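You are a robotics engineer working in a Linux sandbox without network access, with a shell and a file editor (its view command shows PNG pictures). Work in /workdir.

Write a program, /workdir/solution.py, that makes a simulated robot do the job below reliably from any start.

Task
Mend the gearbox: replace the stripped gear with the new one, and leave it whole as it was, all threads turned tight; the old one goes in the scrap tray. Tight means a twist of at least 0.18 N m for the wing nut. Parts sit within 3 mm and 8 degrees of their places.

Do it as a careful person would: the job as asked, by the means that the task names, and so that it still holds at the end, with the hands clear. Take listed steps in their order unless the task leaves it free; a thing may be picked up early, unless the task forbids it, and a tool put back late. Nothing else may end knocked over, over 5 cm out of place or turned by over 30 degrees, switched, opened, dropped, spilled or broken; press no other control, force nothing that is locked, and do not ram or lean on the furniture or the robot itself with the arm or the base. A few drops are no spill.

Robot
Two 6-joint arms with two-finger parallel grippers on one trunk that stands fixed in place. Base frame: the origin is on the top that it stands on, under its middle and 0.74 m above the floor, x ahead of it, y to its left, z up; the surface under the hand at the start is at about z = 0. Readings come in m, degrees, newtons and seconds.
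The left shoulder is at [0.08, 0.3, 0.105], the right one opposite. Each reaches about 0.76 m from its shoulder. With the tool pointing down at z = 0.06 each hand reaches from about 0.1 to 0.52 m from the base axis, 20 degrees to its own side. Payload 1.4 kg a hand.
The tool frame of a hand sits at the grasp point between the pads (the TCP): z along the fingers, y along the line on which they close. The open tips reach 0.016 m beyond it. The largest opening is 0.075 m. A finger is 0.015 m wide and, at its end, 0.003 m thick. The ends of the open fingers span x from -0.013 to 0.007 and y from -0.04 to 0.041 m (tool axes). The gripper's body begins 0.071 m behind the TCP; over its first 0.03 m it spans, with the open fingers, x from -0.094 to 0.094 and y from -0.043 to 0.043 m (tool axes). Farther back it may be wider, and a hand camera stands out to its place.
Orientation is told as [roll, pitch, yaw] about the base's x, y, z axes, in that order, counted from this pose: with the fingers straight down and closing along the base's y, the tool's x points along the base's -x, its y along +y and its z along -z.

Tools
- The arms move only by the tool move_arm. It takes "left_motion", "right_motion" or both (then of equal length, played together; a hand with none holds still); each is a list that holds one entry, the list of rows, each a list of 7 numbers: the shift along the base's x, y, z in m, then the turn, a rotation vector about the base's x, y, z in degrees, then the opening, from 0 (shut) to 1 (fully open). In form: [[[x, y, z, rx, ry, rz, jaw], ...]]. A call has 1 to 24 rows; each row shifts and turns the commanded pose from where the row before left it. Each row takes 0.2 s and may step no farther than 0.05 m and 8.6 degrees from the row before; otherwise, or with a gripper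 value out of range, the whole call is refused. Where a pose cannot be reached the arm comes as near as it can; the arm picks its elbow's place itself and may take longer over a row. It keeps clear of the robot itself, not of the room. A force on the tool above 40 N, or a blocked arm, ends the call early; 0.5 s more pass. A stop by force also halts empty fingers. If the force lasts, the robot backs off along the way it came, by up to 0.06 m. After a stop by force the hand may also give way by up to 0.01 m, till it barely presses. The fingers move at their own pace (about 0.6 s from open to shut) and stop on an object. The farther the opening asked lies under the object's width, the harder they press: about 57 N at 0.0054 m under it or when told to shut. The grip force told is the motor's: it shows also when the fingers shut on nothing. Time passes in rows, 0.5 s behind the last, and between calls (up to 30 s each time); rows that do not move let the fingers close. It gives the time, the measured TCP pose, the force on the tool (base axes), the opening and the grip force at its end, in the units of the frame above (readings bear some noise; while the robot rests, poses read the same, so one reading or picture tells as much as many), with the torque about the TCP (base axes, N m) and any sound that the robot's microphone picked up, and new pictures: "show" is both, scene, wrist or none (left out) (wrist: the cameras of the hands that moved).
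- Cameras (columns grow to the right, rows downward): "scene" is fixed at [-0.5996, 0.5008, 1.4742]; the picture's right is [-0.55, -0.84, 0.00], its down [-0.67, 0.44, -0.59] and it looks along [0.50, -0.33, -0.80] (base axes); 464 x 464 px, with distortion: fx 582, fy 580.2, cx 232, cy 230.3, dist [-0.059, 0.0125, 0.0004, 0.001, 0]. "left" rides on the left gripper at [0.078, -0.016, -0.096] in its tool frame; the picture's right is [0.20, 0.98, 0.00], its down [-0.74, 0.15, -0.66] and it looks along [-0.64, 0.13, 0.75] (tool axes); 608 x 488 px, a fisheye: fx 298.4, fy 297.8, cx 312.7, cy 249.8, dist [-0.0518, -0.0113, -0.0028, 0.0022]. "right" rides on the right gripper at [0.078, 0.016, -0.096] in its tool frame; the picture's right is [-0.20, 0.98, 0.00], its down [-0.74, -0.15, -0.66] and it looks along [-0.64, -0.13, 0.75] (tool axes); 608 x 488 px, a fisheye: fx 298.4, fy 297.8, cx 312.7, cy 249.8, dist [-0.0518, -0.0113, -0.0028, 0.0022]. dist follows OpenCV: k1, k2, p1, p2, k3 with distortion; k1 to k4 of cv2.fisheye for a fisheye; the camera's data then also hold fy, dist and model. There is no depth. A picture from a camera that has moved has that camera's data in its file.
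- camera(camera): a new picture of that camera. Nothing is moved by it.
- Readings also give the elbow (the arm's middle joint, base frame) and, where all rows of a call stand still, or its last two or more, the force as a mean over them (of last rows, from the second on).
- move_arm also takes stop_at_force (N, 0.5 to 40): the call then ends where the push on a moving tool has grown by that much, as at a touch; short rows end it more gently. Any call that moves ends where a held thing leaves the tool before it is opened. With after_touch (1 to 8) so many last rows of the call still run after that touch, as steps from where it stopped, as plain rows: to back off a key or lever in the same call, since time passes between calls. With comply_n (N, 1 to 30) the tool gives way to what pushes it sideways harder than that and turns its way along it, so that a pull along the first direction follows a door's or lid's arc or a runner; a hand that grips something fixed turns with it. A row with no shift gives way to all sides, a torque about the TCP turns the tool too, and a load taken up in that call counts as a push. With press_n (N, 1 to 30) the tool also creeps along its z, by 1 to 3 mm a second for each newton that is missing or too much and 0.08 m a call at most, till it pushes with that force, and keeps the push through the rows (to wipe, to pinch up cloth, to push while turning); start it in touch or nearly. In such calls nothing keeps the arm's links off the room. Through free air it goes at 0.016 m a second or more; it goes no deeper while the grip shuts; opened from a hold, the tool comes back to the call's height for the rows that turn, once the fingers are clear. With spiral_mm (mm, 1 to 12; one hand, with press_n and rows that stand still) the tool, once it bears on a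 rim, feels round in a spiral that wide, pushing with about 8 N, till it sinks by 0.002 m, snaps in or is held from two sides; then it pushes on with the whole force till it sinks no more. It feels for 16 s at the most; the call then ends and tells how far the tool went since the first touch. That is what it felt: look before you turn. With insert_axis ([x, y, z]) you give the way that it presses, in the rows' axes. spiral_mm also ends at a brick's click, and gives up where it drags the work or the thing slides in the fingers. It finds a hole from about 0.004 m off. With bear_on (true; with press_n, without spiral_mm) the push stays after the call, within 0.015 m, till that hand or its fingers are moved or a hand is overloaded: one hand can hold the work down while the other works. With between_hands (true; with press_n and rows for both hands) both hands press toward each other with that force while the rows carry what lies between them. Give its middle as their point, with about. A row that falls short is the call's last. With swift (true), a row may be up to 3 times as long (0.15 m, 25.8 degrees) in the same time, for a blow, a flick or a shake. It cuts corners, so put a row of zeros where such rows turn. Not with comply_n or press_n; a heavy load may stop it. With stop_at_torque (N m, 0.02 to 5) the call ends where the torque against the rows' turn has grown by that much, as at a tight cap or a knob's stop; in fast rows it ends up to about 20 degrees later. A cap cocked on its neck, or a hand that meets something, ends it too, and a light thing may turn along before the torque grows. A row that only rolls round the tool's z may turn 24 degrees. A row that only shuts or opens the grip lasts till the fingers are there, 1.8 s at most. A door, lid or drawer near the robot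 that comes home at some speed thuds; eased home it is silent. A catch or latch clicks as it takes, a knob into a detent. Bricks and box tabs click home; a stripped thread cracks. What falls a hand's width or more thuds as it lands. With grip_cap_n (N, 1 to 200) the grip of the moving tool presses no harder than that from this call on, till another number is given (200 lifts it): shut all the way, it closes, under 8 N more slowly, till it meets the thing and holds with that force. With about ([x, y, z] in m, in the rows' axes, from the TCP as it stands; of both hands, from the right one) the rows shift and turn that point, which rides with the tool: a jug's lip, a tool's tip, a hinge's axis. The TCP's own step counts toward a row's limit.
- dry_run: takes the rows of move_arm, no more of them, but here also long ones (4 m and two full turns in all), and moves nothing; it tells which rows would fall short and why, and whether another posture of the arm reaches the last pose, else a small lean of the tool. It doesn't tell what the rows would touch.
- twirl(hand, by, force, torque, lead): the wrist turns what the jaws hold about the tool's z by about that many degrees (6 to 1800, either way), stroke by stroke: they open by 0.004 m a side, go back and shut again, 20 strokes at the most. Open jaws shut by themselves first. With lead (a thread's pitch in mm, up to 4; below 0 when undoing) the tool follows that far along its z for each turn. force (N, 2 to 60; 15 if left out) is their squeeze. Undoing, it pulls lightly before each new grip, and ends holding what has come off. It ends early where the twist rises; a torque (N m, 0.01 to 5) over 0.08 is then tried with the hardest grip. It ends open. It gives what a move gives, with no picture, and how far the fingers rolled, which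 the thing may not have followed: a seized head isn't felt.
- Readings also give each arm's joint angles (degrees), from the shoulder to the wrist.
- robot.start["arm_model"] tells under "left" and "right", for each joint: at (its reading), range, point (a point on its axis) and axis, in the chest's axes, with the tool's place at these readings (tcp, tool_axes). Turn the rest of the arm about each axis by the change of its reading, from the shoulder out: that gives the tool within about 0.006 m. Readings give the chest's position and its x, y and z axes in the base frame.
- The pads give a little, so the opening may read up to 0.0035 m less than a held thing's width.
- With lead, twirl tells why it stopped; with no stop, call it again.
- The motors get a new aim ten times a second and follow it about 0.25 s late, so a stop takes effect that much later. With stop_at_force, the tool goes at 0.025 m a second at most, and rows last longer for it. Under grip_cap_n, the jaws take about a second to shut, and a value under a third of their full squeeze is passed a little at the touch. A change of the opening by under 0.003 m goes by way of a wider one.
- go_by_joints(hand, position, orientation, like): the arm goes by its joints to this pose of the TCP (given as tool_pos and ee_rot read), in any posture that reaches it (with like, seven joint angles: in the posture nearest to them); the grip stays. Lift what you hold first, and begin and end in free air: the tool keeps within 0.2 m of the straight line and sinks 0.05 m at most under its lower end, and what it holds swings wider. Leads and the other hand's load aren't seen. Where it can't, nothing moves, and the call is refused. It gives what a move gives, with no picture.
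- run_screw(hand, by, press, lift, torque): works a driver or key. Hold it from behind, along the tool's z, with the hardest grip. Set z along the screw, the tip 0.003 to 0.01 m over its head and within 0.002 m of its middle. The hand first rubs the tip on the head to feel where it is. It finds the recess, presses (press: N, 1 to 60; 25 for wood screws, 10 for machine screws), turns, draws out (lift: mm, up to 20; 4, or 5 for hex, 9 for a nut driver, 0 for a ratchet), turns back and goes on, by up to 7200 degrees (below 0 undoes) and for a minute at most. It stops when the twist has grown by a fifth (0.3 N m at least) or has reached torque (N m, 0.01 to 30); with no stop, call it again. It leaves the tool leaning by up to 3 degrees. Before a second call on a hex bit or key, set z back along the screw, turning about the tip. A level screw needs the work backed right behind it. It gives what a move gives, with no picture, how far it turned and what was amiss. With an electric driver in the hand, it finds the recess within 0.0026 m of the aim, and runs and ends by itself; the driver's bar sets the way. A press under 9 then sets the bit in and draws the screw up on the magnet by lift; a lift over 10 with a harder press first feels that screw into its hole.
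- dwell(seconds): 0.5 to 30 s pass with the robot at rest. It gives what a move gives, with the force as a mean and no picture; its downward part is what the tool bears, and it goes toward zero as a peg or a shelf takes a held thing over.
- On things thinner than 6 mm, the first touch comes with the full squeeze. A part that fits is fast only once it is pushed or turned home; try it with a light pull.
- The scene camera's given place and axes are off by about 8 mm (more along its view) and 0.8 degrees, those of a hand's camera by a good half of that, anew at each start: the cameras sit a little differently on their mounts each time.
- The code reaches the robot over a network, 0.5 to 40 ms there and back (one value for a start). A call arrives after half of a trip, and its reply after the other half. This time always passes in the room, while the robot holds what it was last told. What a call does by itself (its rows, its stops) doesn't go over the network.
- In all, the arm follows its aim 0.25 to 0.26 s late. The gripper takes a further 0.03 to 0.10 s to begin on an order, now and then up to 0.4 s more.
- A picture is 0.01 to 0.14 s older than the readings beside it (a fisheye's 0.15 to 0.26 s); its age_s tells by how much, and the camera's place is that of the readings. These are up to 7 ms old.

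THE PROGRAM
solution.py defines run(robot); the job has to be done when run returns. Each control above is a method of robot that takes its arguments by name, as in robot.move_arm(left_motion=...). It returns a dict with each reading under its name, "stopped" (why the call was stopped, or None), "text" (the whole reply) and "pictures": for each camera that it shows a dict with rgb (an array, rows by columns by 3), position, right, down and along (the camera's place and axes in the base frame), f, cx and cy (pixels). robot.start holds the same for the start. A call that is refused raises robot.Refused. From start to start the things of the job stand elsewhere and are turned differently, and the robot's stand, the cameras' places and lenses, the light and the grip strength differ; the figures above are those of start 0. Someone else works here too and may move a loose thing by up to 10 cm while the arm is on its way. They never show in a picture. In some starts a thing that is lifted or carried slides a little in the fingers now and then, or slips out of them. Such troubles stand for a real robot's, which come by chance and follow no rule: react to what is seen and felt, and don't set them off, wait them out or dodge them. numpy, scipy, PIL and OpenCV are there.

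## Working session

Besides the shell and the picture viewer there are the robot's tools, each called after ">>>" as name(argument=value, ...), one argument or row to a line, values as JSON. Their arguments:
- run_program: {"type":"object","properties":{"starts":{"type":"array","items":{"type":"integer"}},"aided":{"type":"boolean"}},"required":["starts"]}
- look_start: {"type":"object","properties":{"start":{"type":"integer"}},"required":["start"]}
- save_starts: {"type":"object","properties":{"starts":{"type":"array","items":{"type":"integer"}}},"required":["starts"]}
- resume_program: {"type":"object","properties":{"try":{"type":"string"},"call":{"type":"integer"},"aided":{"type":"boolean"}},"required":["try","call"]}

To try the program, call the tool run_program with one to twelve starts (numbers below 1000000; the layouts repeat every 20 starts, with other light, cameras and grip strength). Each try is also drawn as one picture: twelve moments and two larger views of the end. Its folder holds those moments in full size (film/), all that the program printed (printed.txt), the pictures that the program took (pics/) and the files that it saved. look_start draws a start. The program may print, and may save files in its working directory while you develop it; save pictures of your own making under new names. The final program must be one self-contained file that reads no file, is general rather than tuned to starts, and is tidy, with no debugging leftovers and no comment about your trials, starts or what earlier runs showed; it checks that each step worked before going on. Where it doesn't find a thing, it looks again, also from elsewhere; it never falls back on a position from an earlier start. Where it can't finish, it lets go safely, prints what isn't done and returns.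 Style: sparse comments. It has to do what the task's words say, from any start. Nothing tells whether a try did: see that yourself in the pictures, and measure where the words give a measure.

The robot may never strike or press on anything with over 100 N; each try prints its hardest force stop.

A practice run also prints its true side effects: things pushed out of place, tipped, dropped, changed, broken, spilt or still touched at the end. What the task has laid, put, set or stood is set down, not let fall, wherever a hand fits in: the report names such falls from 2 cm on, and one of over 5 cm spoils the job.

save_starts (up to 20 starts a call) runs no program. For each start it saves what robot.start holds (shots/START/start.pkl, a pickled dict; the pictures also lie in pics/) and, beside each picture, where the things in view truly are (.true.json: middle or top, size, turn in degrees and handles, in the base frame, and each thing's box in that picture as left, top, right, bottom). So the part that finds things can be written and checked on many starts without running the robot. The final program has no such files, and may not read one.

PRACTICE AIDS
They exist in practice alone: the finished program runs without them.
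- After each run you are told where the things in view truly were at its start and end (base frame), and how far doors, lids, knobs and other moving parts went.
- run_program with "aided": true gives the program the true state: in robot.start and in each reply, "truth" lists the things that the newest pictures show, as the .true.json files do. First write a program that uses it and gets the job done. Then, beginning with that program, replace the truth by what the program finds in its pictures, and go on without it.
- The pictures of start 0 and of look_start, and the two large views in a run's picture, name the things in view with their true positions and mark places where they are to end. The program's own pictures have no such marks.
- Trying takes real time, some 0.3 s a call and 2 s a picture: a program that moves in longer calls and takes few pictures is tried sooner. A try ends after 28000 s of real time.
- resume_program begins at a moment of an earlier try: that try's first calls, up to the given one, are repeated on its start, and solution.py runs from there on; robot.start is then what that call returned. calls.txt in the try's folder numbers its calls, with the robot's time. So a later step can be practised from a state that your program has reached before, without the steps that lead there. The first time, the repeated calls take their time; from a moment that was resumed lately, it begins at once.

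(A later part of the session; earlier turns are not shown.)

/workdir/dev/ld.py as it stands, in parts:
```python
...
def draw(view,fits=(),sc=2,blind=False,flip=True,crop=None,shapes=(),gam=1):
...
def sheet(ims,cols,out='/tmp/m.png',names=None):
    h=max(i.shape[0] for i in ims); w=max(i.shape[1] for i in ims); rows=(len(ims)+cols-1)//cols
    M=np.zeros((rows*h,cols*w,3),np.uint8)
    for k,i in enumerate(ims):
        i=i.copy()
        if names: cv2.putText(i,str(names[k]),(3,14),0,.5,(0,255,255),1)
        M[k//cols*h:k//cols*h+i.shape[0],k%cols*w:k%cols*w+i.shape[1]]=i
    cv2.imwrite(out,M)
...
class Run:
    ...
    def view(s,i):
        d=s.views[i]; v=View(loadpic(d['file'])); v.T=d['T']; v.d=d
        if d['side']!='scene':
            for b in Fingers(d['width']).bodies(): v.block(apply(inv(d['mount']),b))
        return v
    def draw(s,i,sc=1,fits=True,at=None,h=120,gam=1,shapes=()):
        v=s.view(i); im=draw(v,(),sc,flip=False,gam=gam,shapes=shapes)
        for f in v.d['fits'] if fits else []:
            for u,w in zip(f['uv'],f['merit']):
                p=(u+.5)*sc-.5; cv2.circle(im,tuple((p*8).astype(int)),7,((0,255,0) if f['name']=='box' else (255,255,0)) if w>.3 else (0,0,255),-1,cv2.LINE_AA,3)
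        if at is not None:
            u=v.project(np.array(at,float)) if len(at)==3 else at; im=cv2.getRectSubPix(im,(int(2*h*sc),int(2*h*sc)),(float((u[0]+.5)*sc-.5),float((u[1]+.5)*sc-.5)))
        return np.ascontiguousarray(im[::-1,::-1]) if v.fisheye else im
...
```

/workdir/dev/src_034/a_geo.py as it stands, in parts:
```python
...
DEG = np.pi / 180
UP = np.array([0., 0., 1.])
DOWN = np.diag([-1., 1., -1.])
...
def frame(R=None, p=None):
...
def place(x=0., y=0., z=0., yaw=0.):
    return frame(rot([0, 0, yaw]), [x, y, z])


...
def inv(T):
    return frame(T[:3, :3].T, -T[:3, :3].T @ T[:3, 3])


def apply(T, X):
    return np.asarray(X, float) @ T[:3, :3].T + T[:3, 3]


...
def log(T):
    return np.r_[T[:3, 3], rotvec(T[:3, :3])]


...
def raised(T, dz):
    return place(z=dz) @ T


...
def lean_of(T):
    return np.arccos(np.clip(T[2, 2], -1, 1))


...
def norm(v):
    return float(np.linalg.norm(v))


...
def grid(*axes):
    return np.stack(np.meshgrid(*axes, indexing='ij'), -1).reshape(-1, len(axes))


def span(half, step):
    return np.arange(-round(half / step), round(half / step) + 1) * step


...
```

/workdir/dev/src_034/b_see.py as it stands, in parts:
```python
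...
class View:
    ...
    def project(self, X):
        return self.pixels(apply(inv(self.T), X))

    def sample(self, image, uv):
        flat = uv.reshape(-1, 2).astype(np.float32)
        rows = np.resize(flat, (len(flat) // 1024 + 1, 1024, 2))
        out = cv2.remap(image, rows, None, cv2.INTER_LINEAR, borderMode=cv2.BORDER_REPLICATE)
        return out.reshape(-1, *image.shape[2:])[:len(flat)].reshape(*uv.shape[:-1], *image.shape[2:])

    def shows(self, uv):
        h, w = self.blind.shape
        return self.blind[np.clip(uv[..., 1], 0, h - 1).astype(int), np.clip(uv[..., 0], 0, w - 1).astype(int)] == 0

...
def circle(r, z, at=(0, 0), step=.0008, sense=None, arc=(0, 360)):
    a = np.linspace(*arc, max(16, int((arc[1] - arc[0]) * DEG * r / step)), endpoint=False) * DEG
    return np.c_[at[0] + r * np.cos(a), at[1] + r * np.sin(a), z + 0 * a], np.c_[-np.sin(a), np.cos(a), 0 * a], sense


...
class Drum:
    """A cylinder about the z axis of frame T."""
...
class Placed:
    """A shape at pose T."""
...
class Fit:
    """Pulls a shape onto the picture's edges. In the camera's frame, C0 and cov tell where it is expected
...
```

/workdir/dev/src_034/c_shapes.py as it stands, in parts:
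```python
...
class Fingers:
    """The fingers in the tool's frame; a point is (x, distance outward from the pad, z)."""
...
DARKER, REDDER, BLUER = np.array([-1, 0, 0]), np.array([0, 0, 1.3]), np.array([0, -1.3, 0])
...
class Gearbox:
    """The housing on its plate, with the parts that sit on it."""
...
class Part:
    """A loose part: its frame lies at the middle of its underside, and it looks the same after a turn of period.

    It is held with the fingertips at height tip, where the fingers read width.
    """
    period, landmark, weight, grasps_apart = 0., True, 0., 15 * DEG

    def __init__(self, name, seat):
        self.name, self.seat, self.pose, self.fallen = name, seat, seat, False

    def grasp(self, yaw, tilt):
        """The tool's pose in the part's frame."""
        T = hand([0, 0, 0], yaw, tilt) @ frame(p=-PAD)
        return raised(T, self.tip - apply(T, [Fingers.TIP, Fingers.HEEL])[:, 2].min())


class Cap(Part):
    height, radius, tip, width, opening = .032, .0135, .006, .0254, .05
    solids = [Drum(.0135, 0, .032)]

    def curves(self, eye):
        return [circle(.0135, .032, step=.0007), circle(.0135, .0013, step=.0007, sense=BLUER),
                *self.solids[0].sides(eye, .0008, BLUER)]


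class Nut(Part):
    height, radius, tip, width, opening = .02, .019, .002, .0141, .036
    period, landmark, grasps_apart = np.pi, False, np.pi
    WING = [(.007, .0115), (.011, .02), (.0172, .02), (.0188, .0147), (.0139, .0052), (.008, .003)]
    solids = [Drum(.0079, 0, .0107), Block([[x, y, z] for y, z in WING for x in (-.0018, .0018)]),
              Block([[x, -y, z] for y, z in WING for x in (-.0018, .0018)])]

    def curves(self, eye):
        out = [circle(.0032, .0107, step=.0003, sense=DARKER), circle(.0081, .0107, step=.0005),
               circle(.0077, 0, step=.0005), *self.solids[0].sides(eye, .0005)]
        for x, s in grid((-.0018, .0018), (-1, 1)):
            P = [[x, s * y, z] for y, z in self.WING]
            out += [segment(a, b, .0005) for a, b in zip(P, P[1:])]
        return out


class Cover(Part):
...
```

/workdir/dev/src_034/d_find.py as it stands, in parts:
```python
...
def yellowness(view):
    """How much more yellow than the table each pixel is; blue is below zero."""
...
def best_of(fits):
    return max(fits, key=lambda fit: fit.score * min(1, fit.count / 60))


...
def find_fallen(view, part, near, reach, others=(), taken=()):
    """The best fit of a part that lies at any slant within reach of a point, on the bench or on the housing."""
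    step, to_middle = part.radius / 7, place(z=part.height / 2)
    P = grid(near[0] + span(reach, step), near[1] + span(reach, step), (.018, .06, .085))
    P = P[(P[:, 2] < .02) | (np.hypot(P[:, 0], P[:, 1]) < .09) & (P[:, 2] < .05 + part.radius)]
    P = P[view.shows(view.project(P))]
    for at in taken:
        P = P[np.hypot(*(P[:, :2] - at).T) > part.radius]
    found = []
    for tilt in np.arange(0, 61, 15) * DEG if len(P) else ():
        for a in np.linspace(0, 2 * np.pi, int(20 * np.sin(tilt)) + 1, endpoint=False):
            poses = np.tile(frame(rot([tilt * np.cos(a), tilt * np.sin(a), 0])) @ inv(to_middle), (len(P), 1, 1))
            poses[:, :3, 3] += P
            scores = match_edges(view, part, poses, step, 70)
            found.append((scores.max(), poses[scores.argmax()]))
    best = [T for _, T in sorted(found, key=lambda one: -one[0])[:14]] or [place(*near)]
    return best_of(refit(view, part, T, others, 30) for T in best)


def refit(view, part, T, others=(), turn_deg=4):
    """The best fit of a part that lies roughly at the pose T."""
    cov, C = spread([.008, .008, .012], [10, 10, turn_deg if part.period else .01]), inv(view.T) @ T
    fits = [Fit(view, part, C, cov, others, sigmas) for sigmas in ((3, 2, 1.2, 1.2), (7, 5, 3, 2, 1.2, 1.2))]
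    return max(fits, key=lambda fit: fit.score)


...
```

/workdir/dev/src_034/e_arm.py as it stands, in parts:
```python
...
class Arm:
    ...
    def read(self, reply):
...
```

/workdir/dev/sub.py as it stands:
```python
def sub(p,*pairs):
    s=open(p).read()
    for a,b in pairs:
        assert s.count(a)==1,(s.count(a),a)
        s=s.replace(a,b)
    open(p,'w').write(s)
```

View /tmp/m.png

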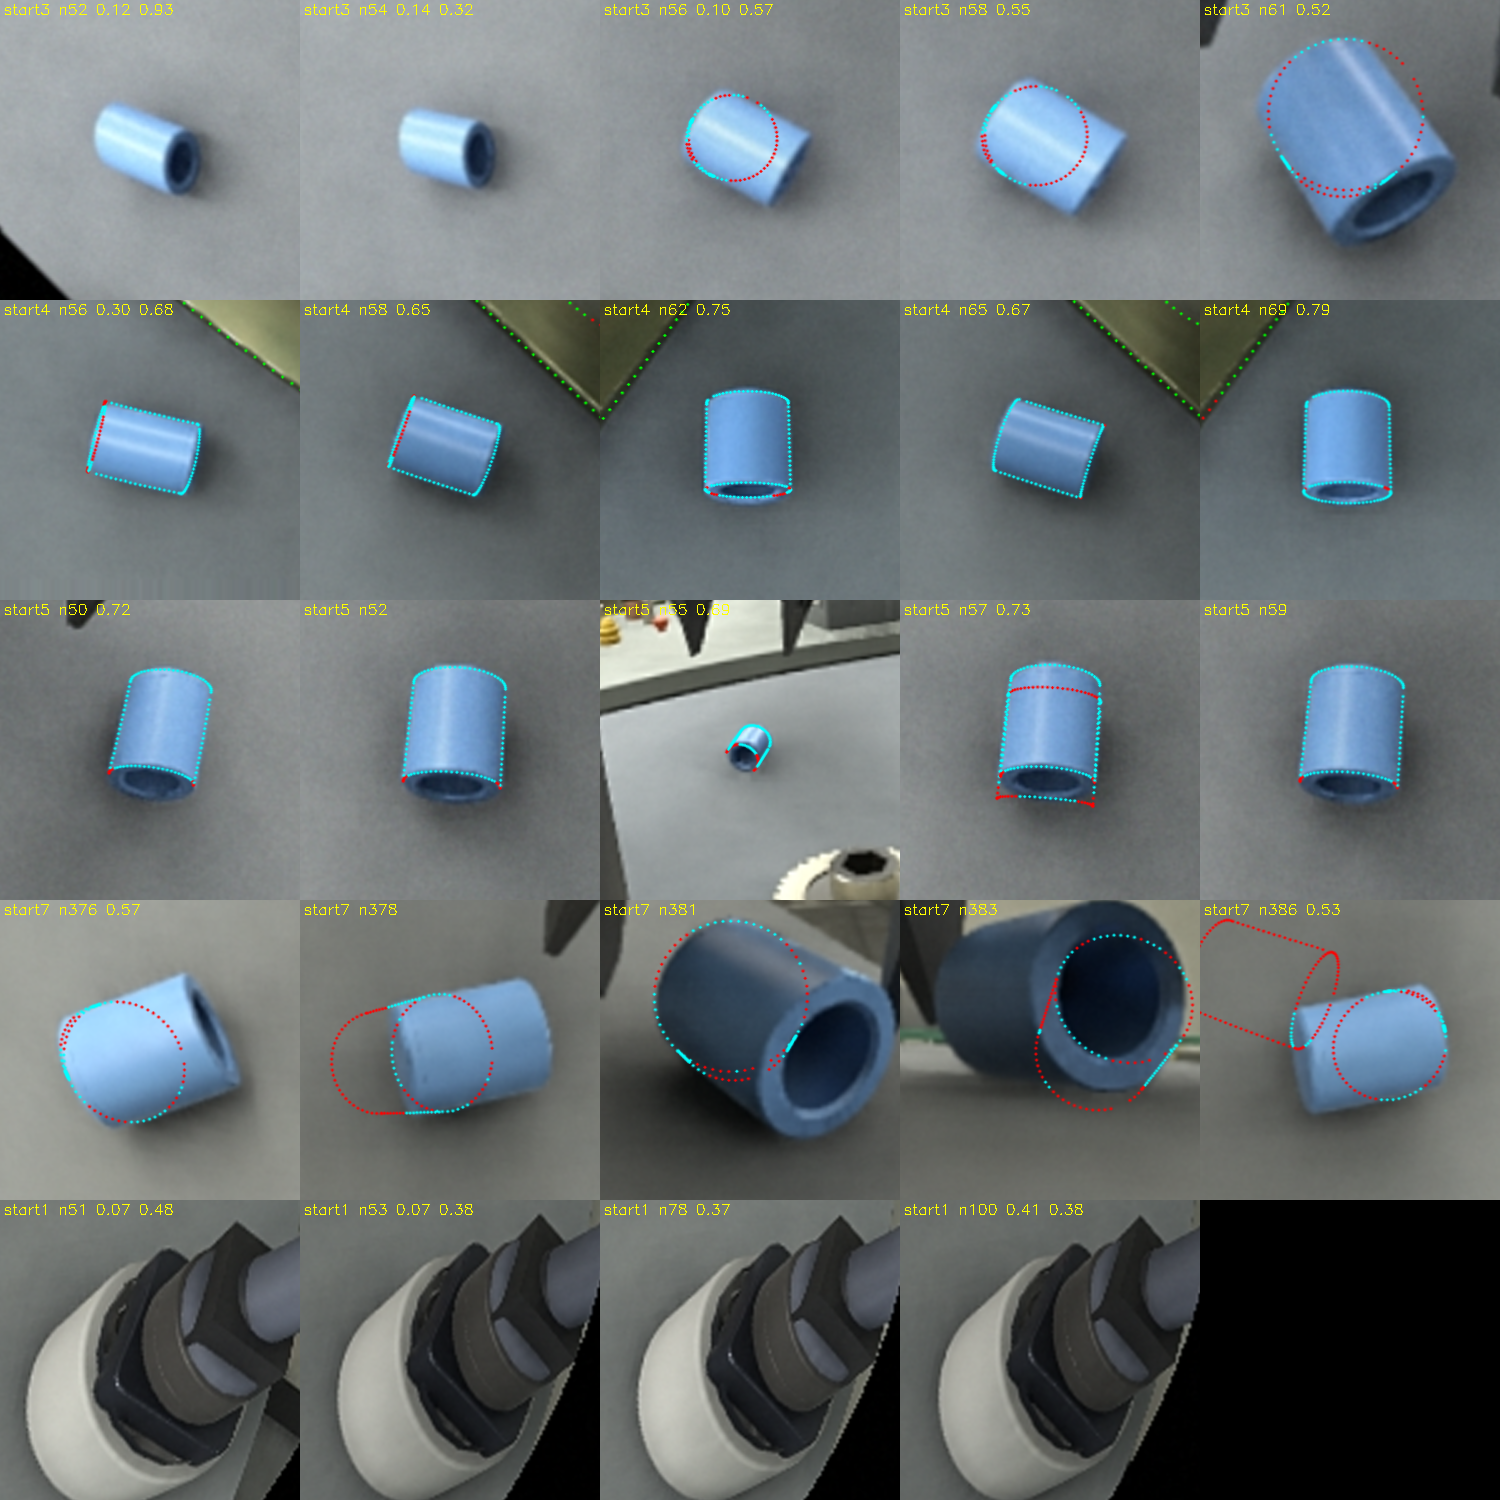

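```bash
cd /workdir; python - <<'E'
exec(open('dev/sub.py').read())
sub('src/c_shapes.py',
("""    It is held with the fingertips at height tip, where the fingers read width.
    \"\"\"
    period, landmark, weight, grasps_apart = 0., True, 0., 15 * DEG
""","""    It is held with the fingertips at height tip, where the fingers read width. After a fall it is sought at slants up to topple.
    \"\"\"
    period, landmark, weight, grasps_apart, topple = 0., True, 0., 15 * DEG, 105 * DEG
"""),
("""        return raised(T, self.tip - apply(T, [Fingers.TIP, Fingers.HEEL])[:, 2].min())
""","""        return raised(T, self.tip - apply(T, [Fingers.TIP, Fingers.HEEL])[:, 2].min())

    def droop(self, lean):
        \"\"\"How far it reaches below its origin when it leans that much.\"\"\"
        return self.radius * np.sin(lean) - min(0, self.height * np.cos(lean))
"""),
("""    solids = [Drum(.0135, 0, .032)]

    def curves(self, eye):
        return [circle(.0135, .032, step=.0007), circle(.0135, .0013, step=.0007, sense=BLUER),
                *self.solids[0].sides(eye, .0008, BLUER)]
""","""    solids, topple = [Drum(.0135, 0, .032)], np.pi

    def curves(self, eye):
        sides = self.solids[0].sides(eye, .0008, BLUER)
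        if eye[2] < 0:
            return [circle(.0135, .031, step=.0007, sense=-BLUER), circle(.0135, 0, step=.0007),
                    circle(.009, 0, step=.0006, sense=-DARKER), *sides]
        return [circle(.0135, .032, step=.0007), circle(.0135, .0013, step=.0007, sense=BLUER), *sides]
"""),
("    period, landmark, grasps_apart = np.pi, False, np.pi\n","    period, landmark, grasps_apart, topple = np.pi, False, np.pi, 0.\n"))
sub('src/d_find.py',
("for tilt in np.arange(0, 61, 15) * DEG if len(P) else ():","for tilt in np.arange(0, part.topple + 1e-6, 15 * DEG) if len(P) else ():"),
("""    fits = [Fit(view, part, C, cov, others, sigmas) for sigmas in ((3, 2, 1.2, 1.2), (7, 5, 3, 2, 1.2, 1.2))]
    return max(fits, key=lambda fit: fit.score)
""","""    fit = best_of(Fit(view, part, C, cov, others, sigmas) for sigmas in ((3, 2, 1.2, 1.2), (7, 5, 3, 2, 1.2, 1.2)))
    if isinstance(part, Cap):
        flipped = Fit(view, part, fit.C @ frame(DOWN, part.height * UP), cov, others, (3, 2, 1.2, 1.2))
        if (flipped.score - .4) * flipped.count > (fit.score - .4) * fit.count + 4:
            return flipped
    return fit
"""))
E
cat > /tmp/a.py <<'E'
exec(open('dev/ld.py').read())
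from multiprocessing import Pool
def one(a):
    run,n0,n1=a
    ims=[];names=[]
    r=Run(run); k=0
    G=[t for t in r.log[0][2]['truth'] if t['name']=='spline cap'][0]['centre']
    for i,d in enumerate(r.views):
        if n0<=d['n']<=n1 and k<7:
            t=[t for t in r.log[d['n']][2].get('truth',[]) if t['name']=='spline cap']
            if not t: continue
            p=np.array(t[0]['centre'])-[G[0],G[1],0]
            v=r.view(i)
            if not v.shows(v.project(p)): continue
            t0=time.time(); cap=Cap('c',place())
            f=find_fallen(v,cap,p[:2]+[.05,-.04],.12,[Placed(Gearbox([Cover('c',place(z=.056))]),inv(v.T))]); T=v.T@f.C
            k+=1; ims.append(draw(v,[f],2,crop=(v.project(p),55))); names.append(f"n{d['n']} {f.score:.2f} {f.count} l{lean_of(T)/DEG:.0f} a{np.arctan2(T[1,2],T[0,2])/DEG:.0f}")
            print(run,names[-1],((apply(T,[0,0,.016])-p)*1e3).round(),t[0]['yaw'],round(time.time()-t0,1))
    while len(ims)<7: ims.append(ims[0]*0); names.append('')
    return ims,names
with Pool(2) as p: out=p.map(one,(('035_start3',46,102),('035_start4',48,72),('035_start5',46,65),('035_start7',372,411)))
sheet(sum([o[0] for o in out],[]),7,names=sum([o[1] for o in out],[]))
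E
python /tmp/a.py
```

```text
Still running in the background as job /tmp/bash_jobs.1000/c99f9cf3550a (pid 10667).
```

View /tmp/m.png

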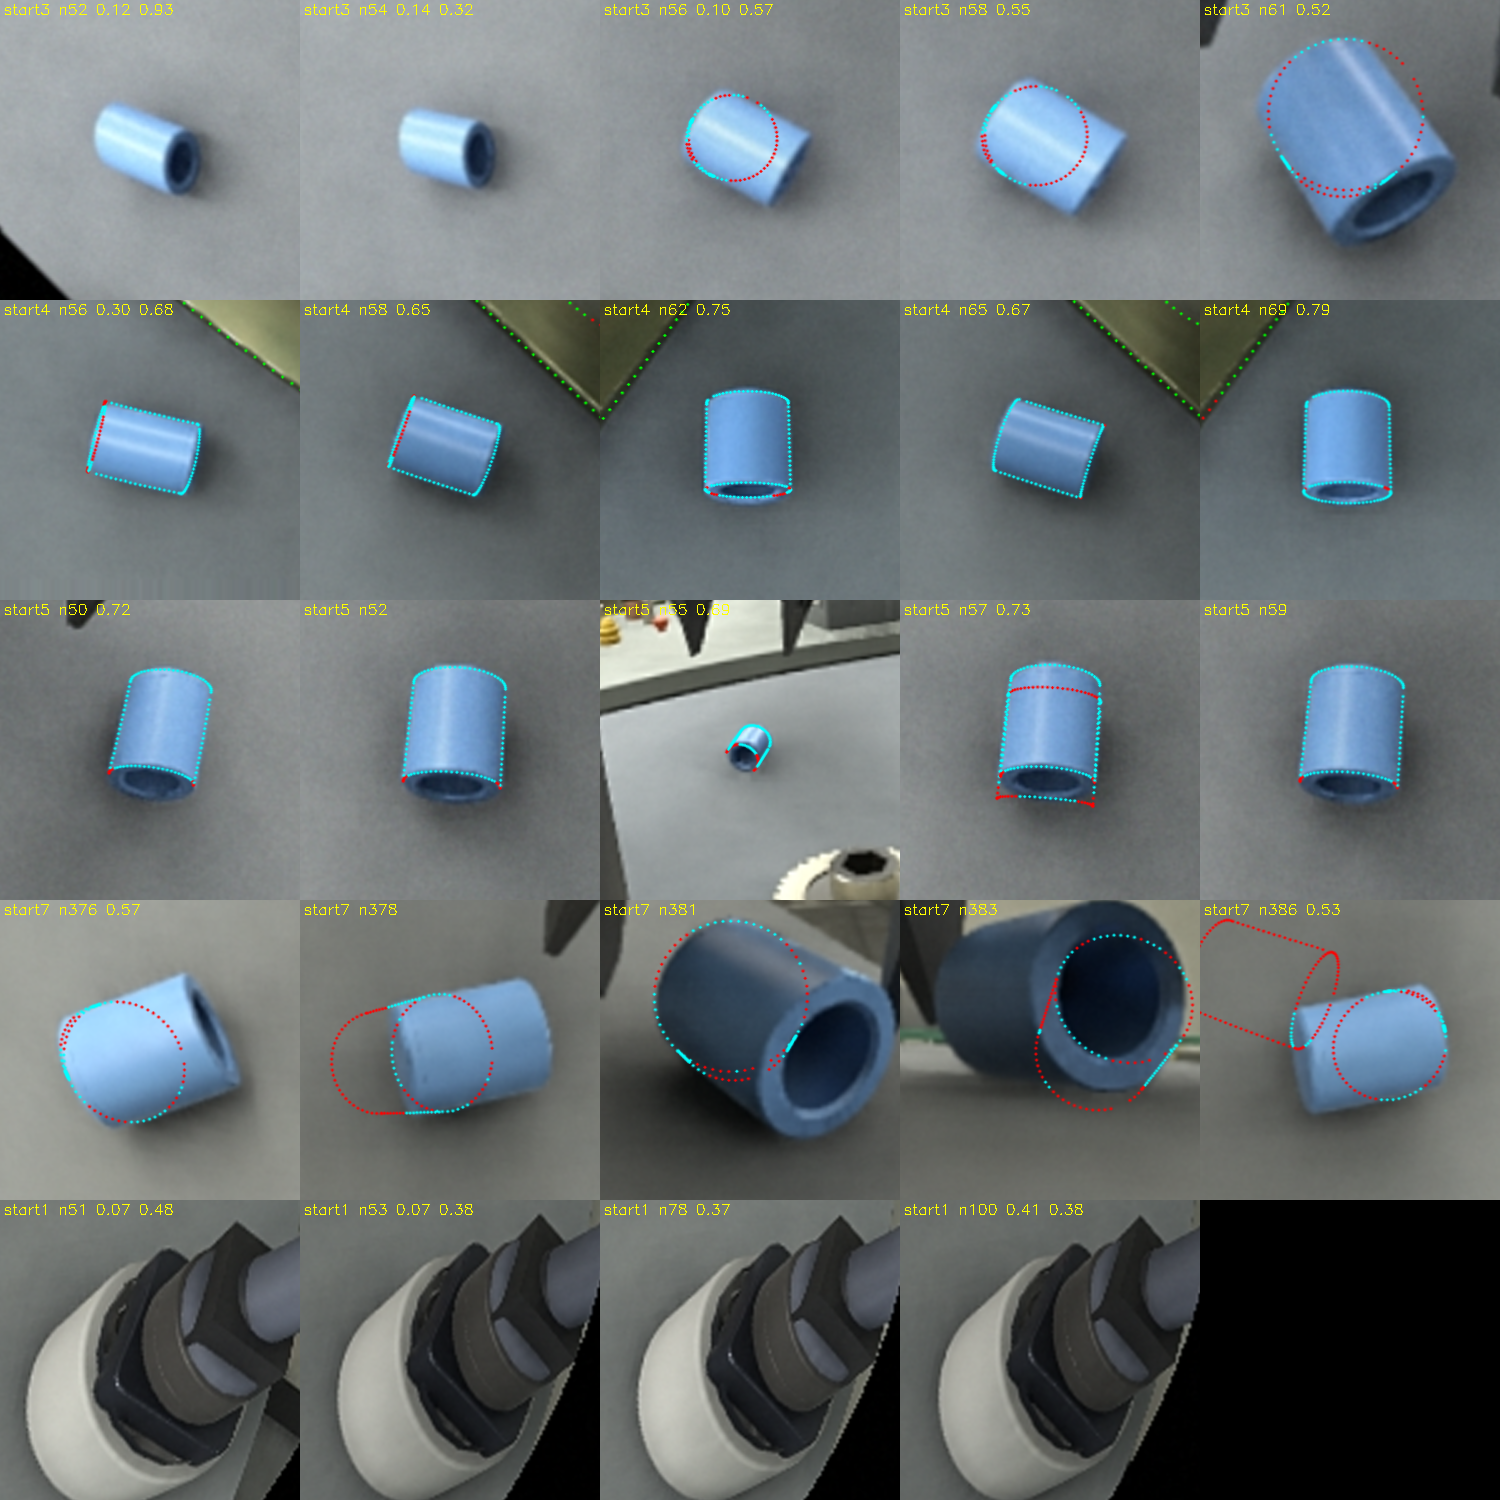

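```bash
cd /workdir; kill -- -$(cat /tmp/bash_jobs.1000/c99f9cf3550a/pid); python - <<'E'
exec(open('dev/sub.py').read())
sub('src/c_shapes.py',
("After a fall it is sought at slants up to topple.","After a fall it is sought at these slants."),
("grasps_apart, topple = 0., True, 0., 15 * DEG, 105 * DEG","grasps_apart, slants = 0., True, 0., 15 * DEG, range(0, 106, 15)"),
("solids, topple = [Drum(.0135, 0, .032)], np.pi","solids, slants = [Drum(.0135, 0, .032)], (0, 90, 180)"),
("grasps_apart, topple = np.pi, False, np.pi, 0.","grasps_apart, slants = np.pi, False, np.pi, ()"))
sub('src/d_find.py',
("for tilt in np.arange(0, part.topple + 1e-6, 15 * DEG) if len(P) else ():","for tilt in np.radians(part.slants) if len(P) else ():"),
("""    P = P[view.shows(view.project(P))]
""","""    uv = view.project(P)
    P = P[view.shows(uv) & (view.sample(yellowness(view), uv) < -.2 if isinstance(part, Cap) else True)]
"""))
E
timeout 500 python /tmp/a.py
```

```text
035_start3 n52 0.85 124 l93 a-98 [-1. -1.  4.] 172.0 1.5
035_start3 n54 0.88 126 l93 a-98 [-1. -1.  5.] 172.0 1.4
035_start3 n56 0.73 124 l98 a-97 [-0.  2.  3.] 172.0 1.5
035_start3 n58 0.79 124 l95 a-98 [0. 1. 4.] 172.0 1.7
035_start3 n61 0.80 125 l92 a-98 [1. 1. 2.] 172.0 1.9
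035_start3 n63 0.82 117 l91 a-99 [ 2. -1.  2.] 172.0 1.5
035_start3 n71 0.78 124 l91 a-97 [-1. -0.  6.] 173.0 1.5
035_start7 n376 0.71 126 l92 a10 [ 2. -3.  8.] -80.0 1.7
035_start7 n378 0.76 124 l87 a-169 [ 4. -2.  6.] -80.0 1.8
035_start7 n381 0.86 110 l90 a10 [3. 1. 7.] -80.0 1.9
035_start7 n383 0.82 106 l90 a10 [-0.  0.  8.] -80.0 2.4
035_start7 n386 0.69 124 l89 a-169 [ 3. -2.  9.] -80.0 1.8
035_start7 n388 0.72 95 l91 a-171 [ 5. -3.  9.] -80.0 1.7
035_start7 n391 0.81 123 l90 a-169 [ 3. -1.  8.] -80.0 1.8
035_start4 n56 0.84 126 l95 a-61 [-1.  1.  3.] 29.0 1.7
035_start4 n58 0.82 126 l95 a-59 [-1.  1.  3.] 29.0 1.7
035_start4 n62 0.74 171 l89 a-61 [ 1. -1. -1.] 29.0 1.8
035_start4 n65 0.76 126 l94 a-59 [-1.  1.  3.] 29.0 1.8
035_start4 n69 0.77 171 l91 a-61 [ 2. -1. -2.] 29.0 1.8
035_start4 n72 0.75 126 l94 a-59 [-1.  1.  3.] 29.0 1.5
035_start5 n50 0.86 124 l93 a-127 [2. 2. 6.] -37.0 1.5
035_start5 n52 0.73 171 l87 a53 [3. 1. 6.] -37.0 1.5
035_start5 n55 0.81 127 l95 a-124 [-1. -0.  2.] -37.0 1.6
035_start5 n57 0.76 171 l87 a54 [2. 3. 4.] -37.0 1.6
035_start5 n59 0.83 124 l92 a-127 [1. 1. 7.] -37.0 1.8
035_start5 n61 0.81 126 l96 a-125 [-1.  0.  2.] -37.0 1.8
035_start5 n63 0.76 171 l87 a53 [3. 3. 4.] -37.0 1.8
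```

View /tmp/m.png

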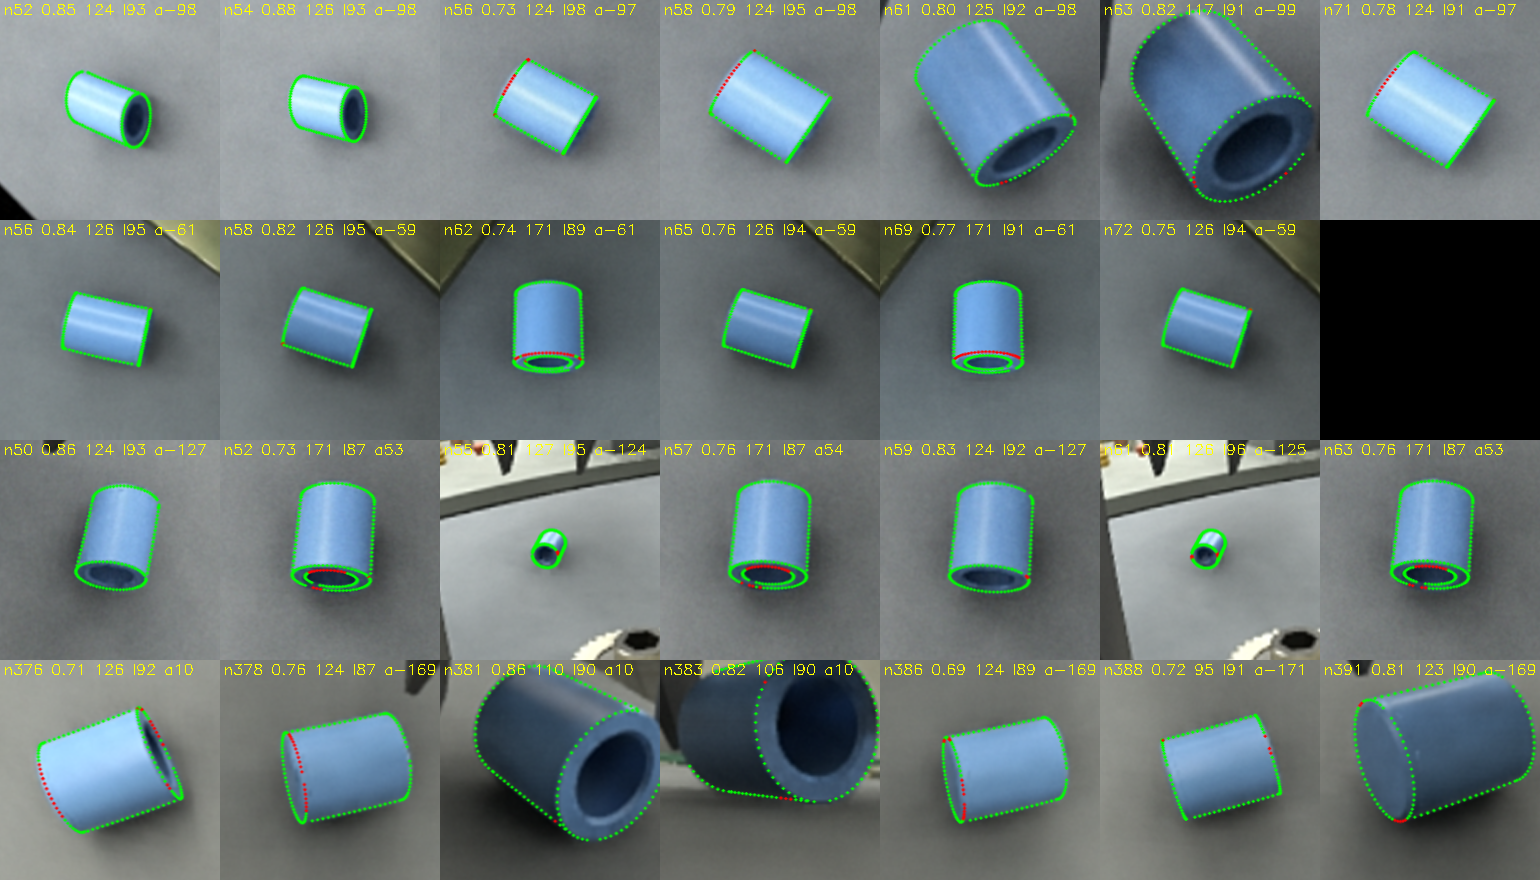

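```bash
cd /workdir; python - <<'E'
exec(open('dev/sub.py').read())
sub('src/c_shapes.py',
("""        sides = self.solids[0].sides(eye, .0008, BLUER)
        if eye[2] < 0:
            return [circle(.0135, .031, step=.0007, sense=-BLUER), circle(.0135, 0, step=.0007),
                    circle(.009, 0, step=.0006, sense=-DARKER), *sides]
        return [circle(.0135, .032, step=.0007), circle(.0135, .0013, step=.0007, sense=BLUER), *sides]
""","""        near, far, sense = (.032, .0013, BLUER) if eye[2] > .016 else (0, .0307, -BLUER)
        return [circle(.0135, near, step=.0007), circle(.0135, far, step=.0007, sense=sense), *self.solids[0].sides(eye, .0008, BLUER)]
"""))
sub('src/d_find.py',
("""    fit = best_of(Fit(view, part, C, cov, others, sigmas) for sigmas in ((3, 2, 1.2, 1.2), (7, 5, 3, 2, 1.2, 1.2)))
    if isinstance(part, Cap):
        flipped = Fit(view, part, fit.C @ frame(DOWN, part.height * UP), cov, others, (3, 2, 1.2, 1.2))
        if (flipped.score - .4) * flipped.count > (fit.score - .4) * fit.count + 4:
            return flipped
    return fit
""","""    return best_of(Fit(view, part, C, cov, others, sigmas) for sigmas in ((3, 2, 1.2, 1.2), (7, 5, 3, 2, 1.2, 1.2)))
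"""))
s=open('/tmp/a.py').read()
s=s.replace("            k+=1; ims","""            eye=apply(inv(T),v.T[:3,3]); z=.032*(eye[2]>.016); X=grid(span(.011,.001),span(.011,.001),[z]); X=X[np.hypot(X[:,0],X[:,1])<.011]
            uv=v.project(apply(T,X)); uv=uv[v.shows(uv)]; tone=np.log(v.sample(v.smooth[...,2],uv)+8)
            extra=f'cos {(eye[2]-z)/norm(eye)*(1 if z else -1):.2f} sd {tone.std():.2f} rng {np.ptp(np.percentile(tone,[10,90])):.2f}'
            k+=1; ims""").replace("round(time.time()-t0,1))","extra)").replace("k<7","k<9").replace("<7:","<9:").replace("),7,names","),9,names").replace(",55))",",45))")
open('/tmp/a.py','w').write(s)
E
timeout 500 python /tmp/a.py | sort
```

```text
035_start3 n52 0.85 124 l93 a-98 [-1. -1.  4.] 172.0 cos 0.43 sd 0.25 rng 0.65
035_start3 n54 0.88 125 l87 a82 [-1. -1.  5.] 172.0 cos 0.46 sd 0.18 rng 0.49
035_start3 n56 0.73 124 l98 a-97 [-0.  2.  3.] 172.0 cos 0.01 sd 0.06 rng 0.16
035_start3 n58 0.79 124 l95 a-98 [0. 1. 4.] 172.0 cos 0.01 sd 0.02 rng 0.06
035_start3 n61 0.81 125 l88 a82 [1. 1. 2.] 172.0 cos 0.33 sd 0.25 rng 0.68
035_start3 n63 0.83 117 l89 a81 [ 2. -1.  2.] 172.0 cos 0.56 sd 0.37 rng 0.97
035_start3 n71 0.79 124 l91 a-97 [-1. -0.  5.] 173.0 cos 0.01 sd 0.03 rng 0.09
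035_start3 n74 0.73 125 l91 a-97 [-1. -1.  4.] 173.0 cos 0.14 sd 0.09 rng 0.22
035_start3 n76 0.80 124 l93 a-96 [-1.  0.  4.] 173.0 cos 0.00 sd 0.02 rng 0.06
035_start4 n56 0.85 124 l85 a119 [-1.  1.  4.] 29.0 cos 0.01 sd 0.05 rng 0.12
035_start4 n58 0.82 124 l85 a121 [-1.  1.  3.] 29.0 cos 0.01 sd 0.08 rng 0.22
035_start4 n62 0.76 124 l98 a119 [ 2. -1. -0.] 29.0 cos 0.17 sd 0.18 rng 0.51
035_start4 n65 0.77 124 l86 a121 [-1.  1.  4.] 29.0 cos 0.01 sd 0.13 rng 0.35
035_start4 n69 0.79 124 l93 a118 [1. 0. 2.] 29.0 cos 0.25 sd 0.16 rng 0.45
035_start4 n72 0.76 124 l86 a121 [-1.  1.  3.] 29.0 cos 0.01 sd 0.09 rng 0.25
035_start5 n50 0.86 126 l87 a53 [2. 2. 6.] -37.0 cos 0.36 sd 0.13 rng 0.36
035_start5 n52 0.82 124 l93 a-127 [2. 1. 7.] -37.0 cos 0.31 sd 0.19 rng 0.48
035_start5 n55 0.80 124 l95 a-124 [-1. -3.  3.] -37.0 cos 0.80 sd 0.29 rng 0.81
035_start5 n57 0.84 124 l93 a-126 [2. 2. 6.] -37.0 cos 0.34 sd 0.20 rng 0.54
035_start5 n59 0.83 124 l92 a-127 [1. 1. 7.] -37.0 cos 0.32 sd 0.20 rng 0.52
035_start5 n61 0.80 125 l96 a-124 [-1. -1.  2.] -37.0 cos 0.79 sd 0.25 rng 0.65
035_start5 n63 0.85 126 l88 a53 [2. 2. 7.] -37.0 cos 0.37 sd 0.22 rng 0.63
035_start5 n65 0.83 124 l92 a-127 [2. 1. 7.] -37.0 cos 0.32 sd 0.24 rng 0.62
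035_start7 n376 0.71 123 l88 a-170 [ 2. -3.  8.] -80.0 cos 0.16 sd 0.29 rng 0.76
035_start7 n378 0.76 124 l87 a-169 [ 4. -2.  6.] -80.0 cos 0.17 sd 0.13 rng 0.34
035_start7 n381 0.86 108 l90 a-170 [3. 1. 7.] -80.0 cos 0.65 sd 0.43 rng 1.20
035_start7 n383 0.82 106 l90 a10 [-0.  0.  8.] -80.0 cos 0.63 sd 0.39 rng 1.07
035_start7 n386 0.69 124 l89 a-169 [ 3. -2.  9.] -80.0 cos 0.16 sd 0.10 rng 0.25
035_start7 n388 0.72 95 l91 a-171 [ 5. -3.  9.] -80.0 cos -0.07 sd 0.15 rng 0.39
035_start7 n391 0.82 125 l90 a11 [ 3. -1.  8.] -80.0 cos 0.38 sd 0.05 rng 0.13
035_start7 n393 0.73 95 l92 a-171 [ 4. -2.  9.] -80.0 cos -0.06 sd 0.15 rng 0.38
035_start7 n396 0.80 123 l89 a-168 [ 3. -1.  8.] -80.0 cos 0.13 sd 0.08 rng 0.19
```

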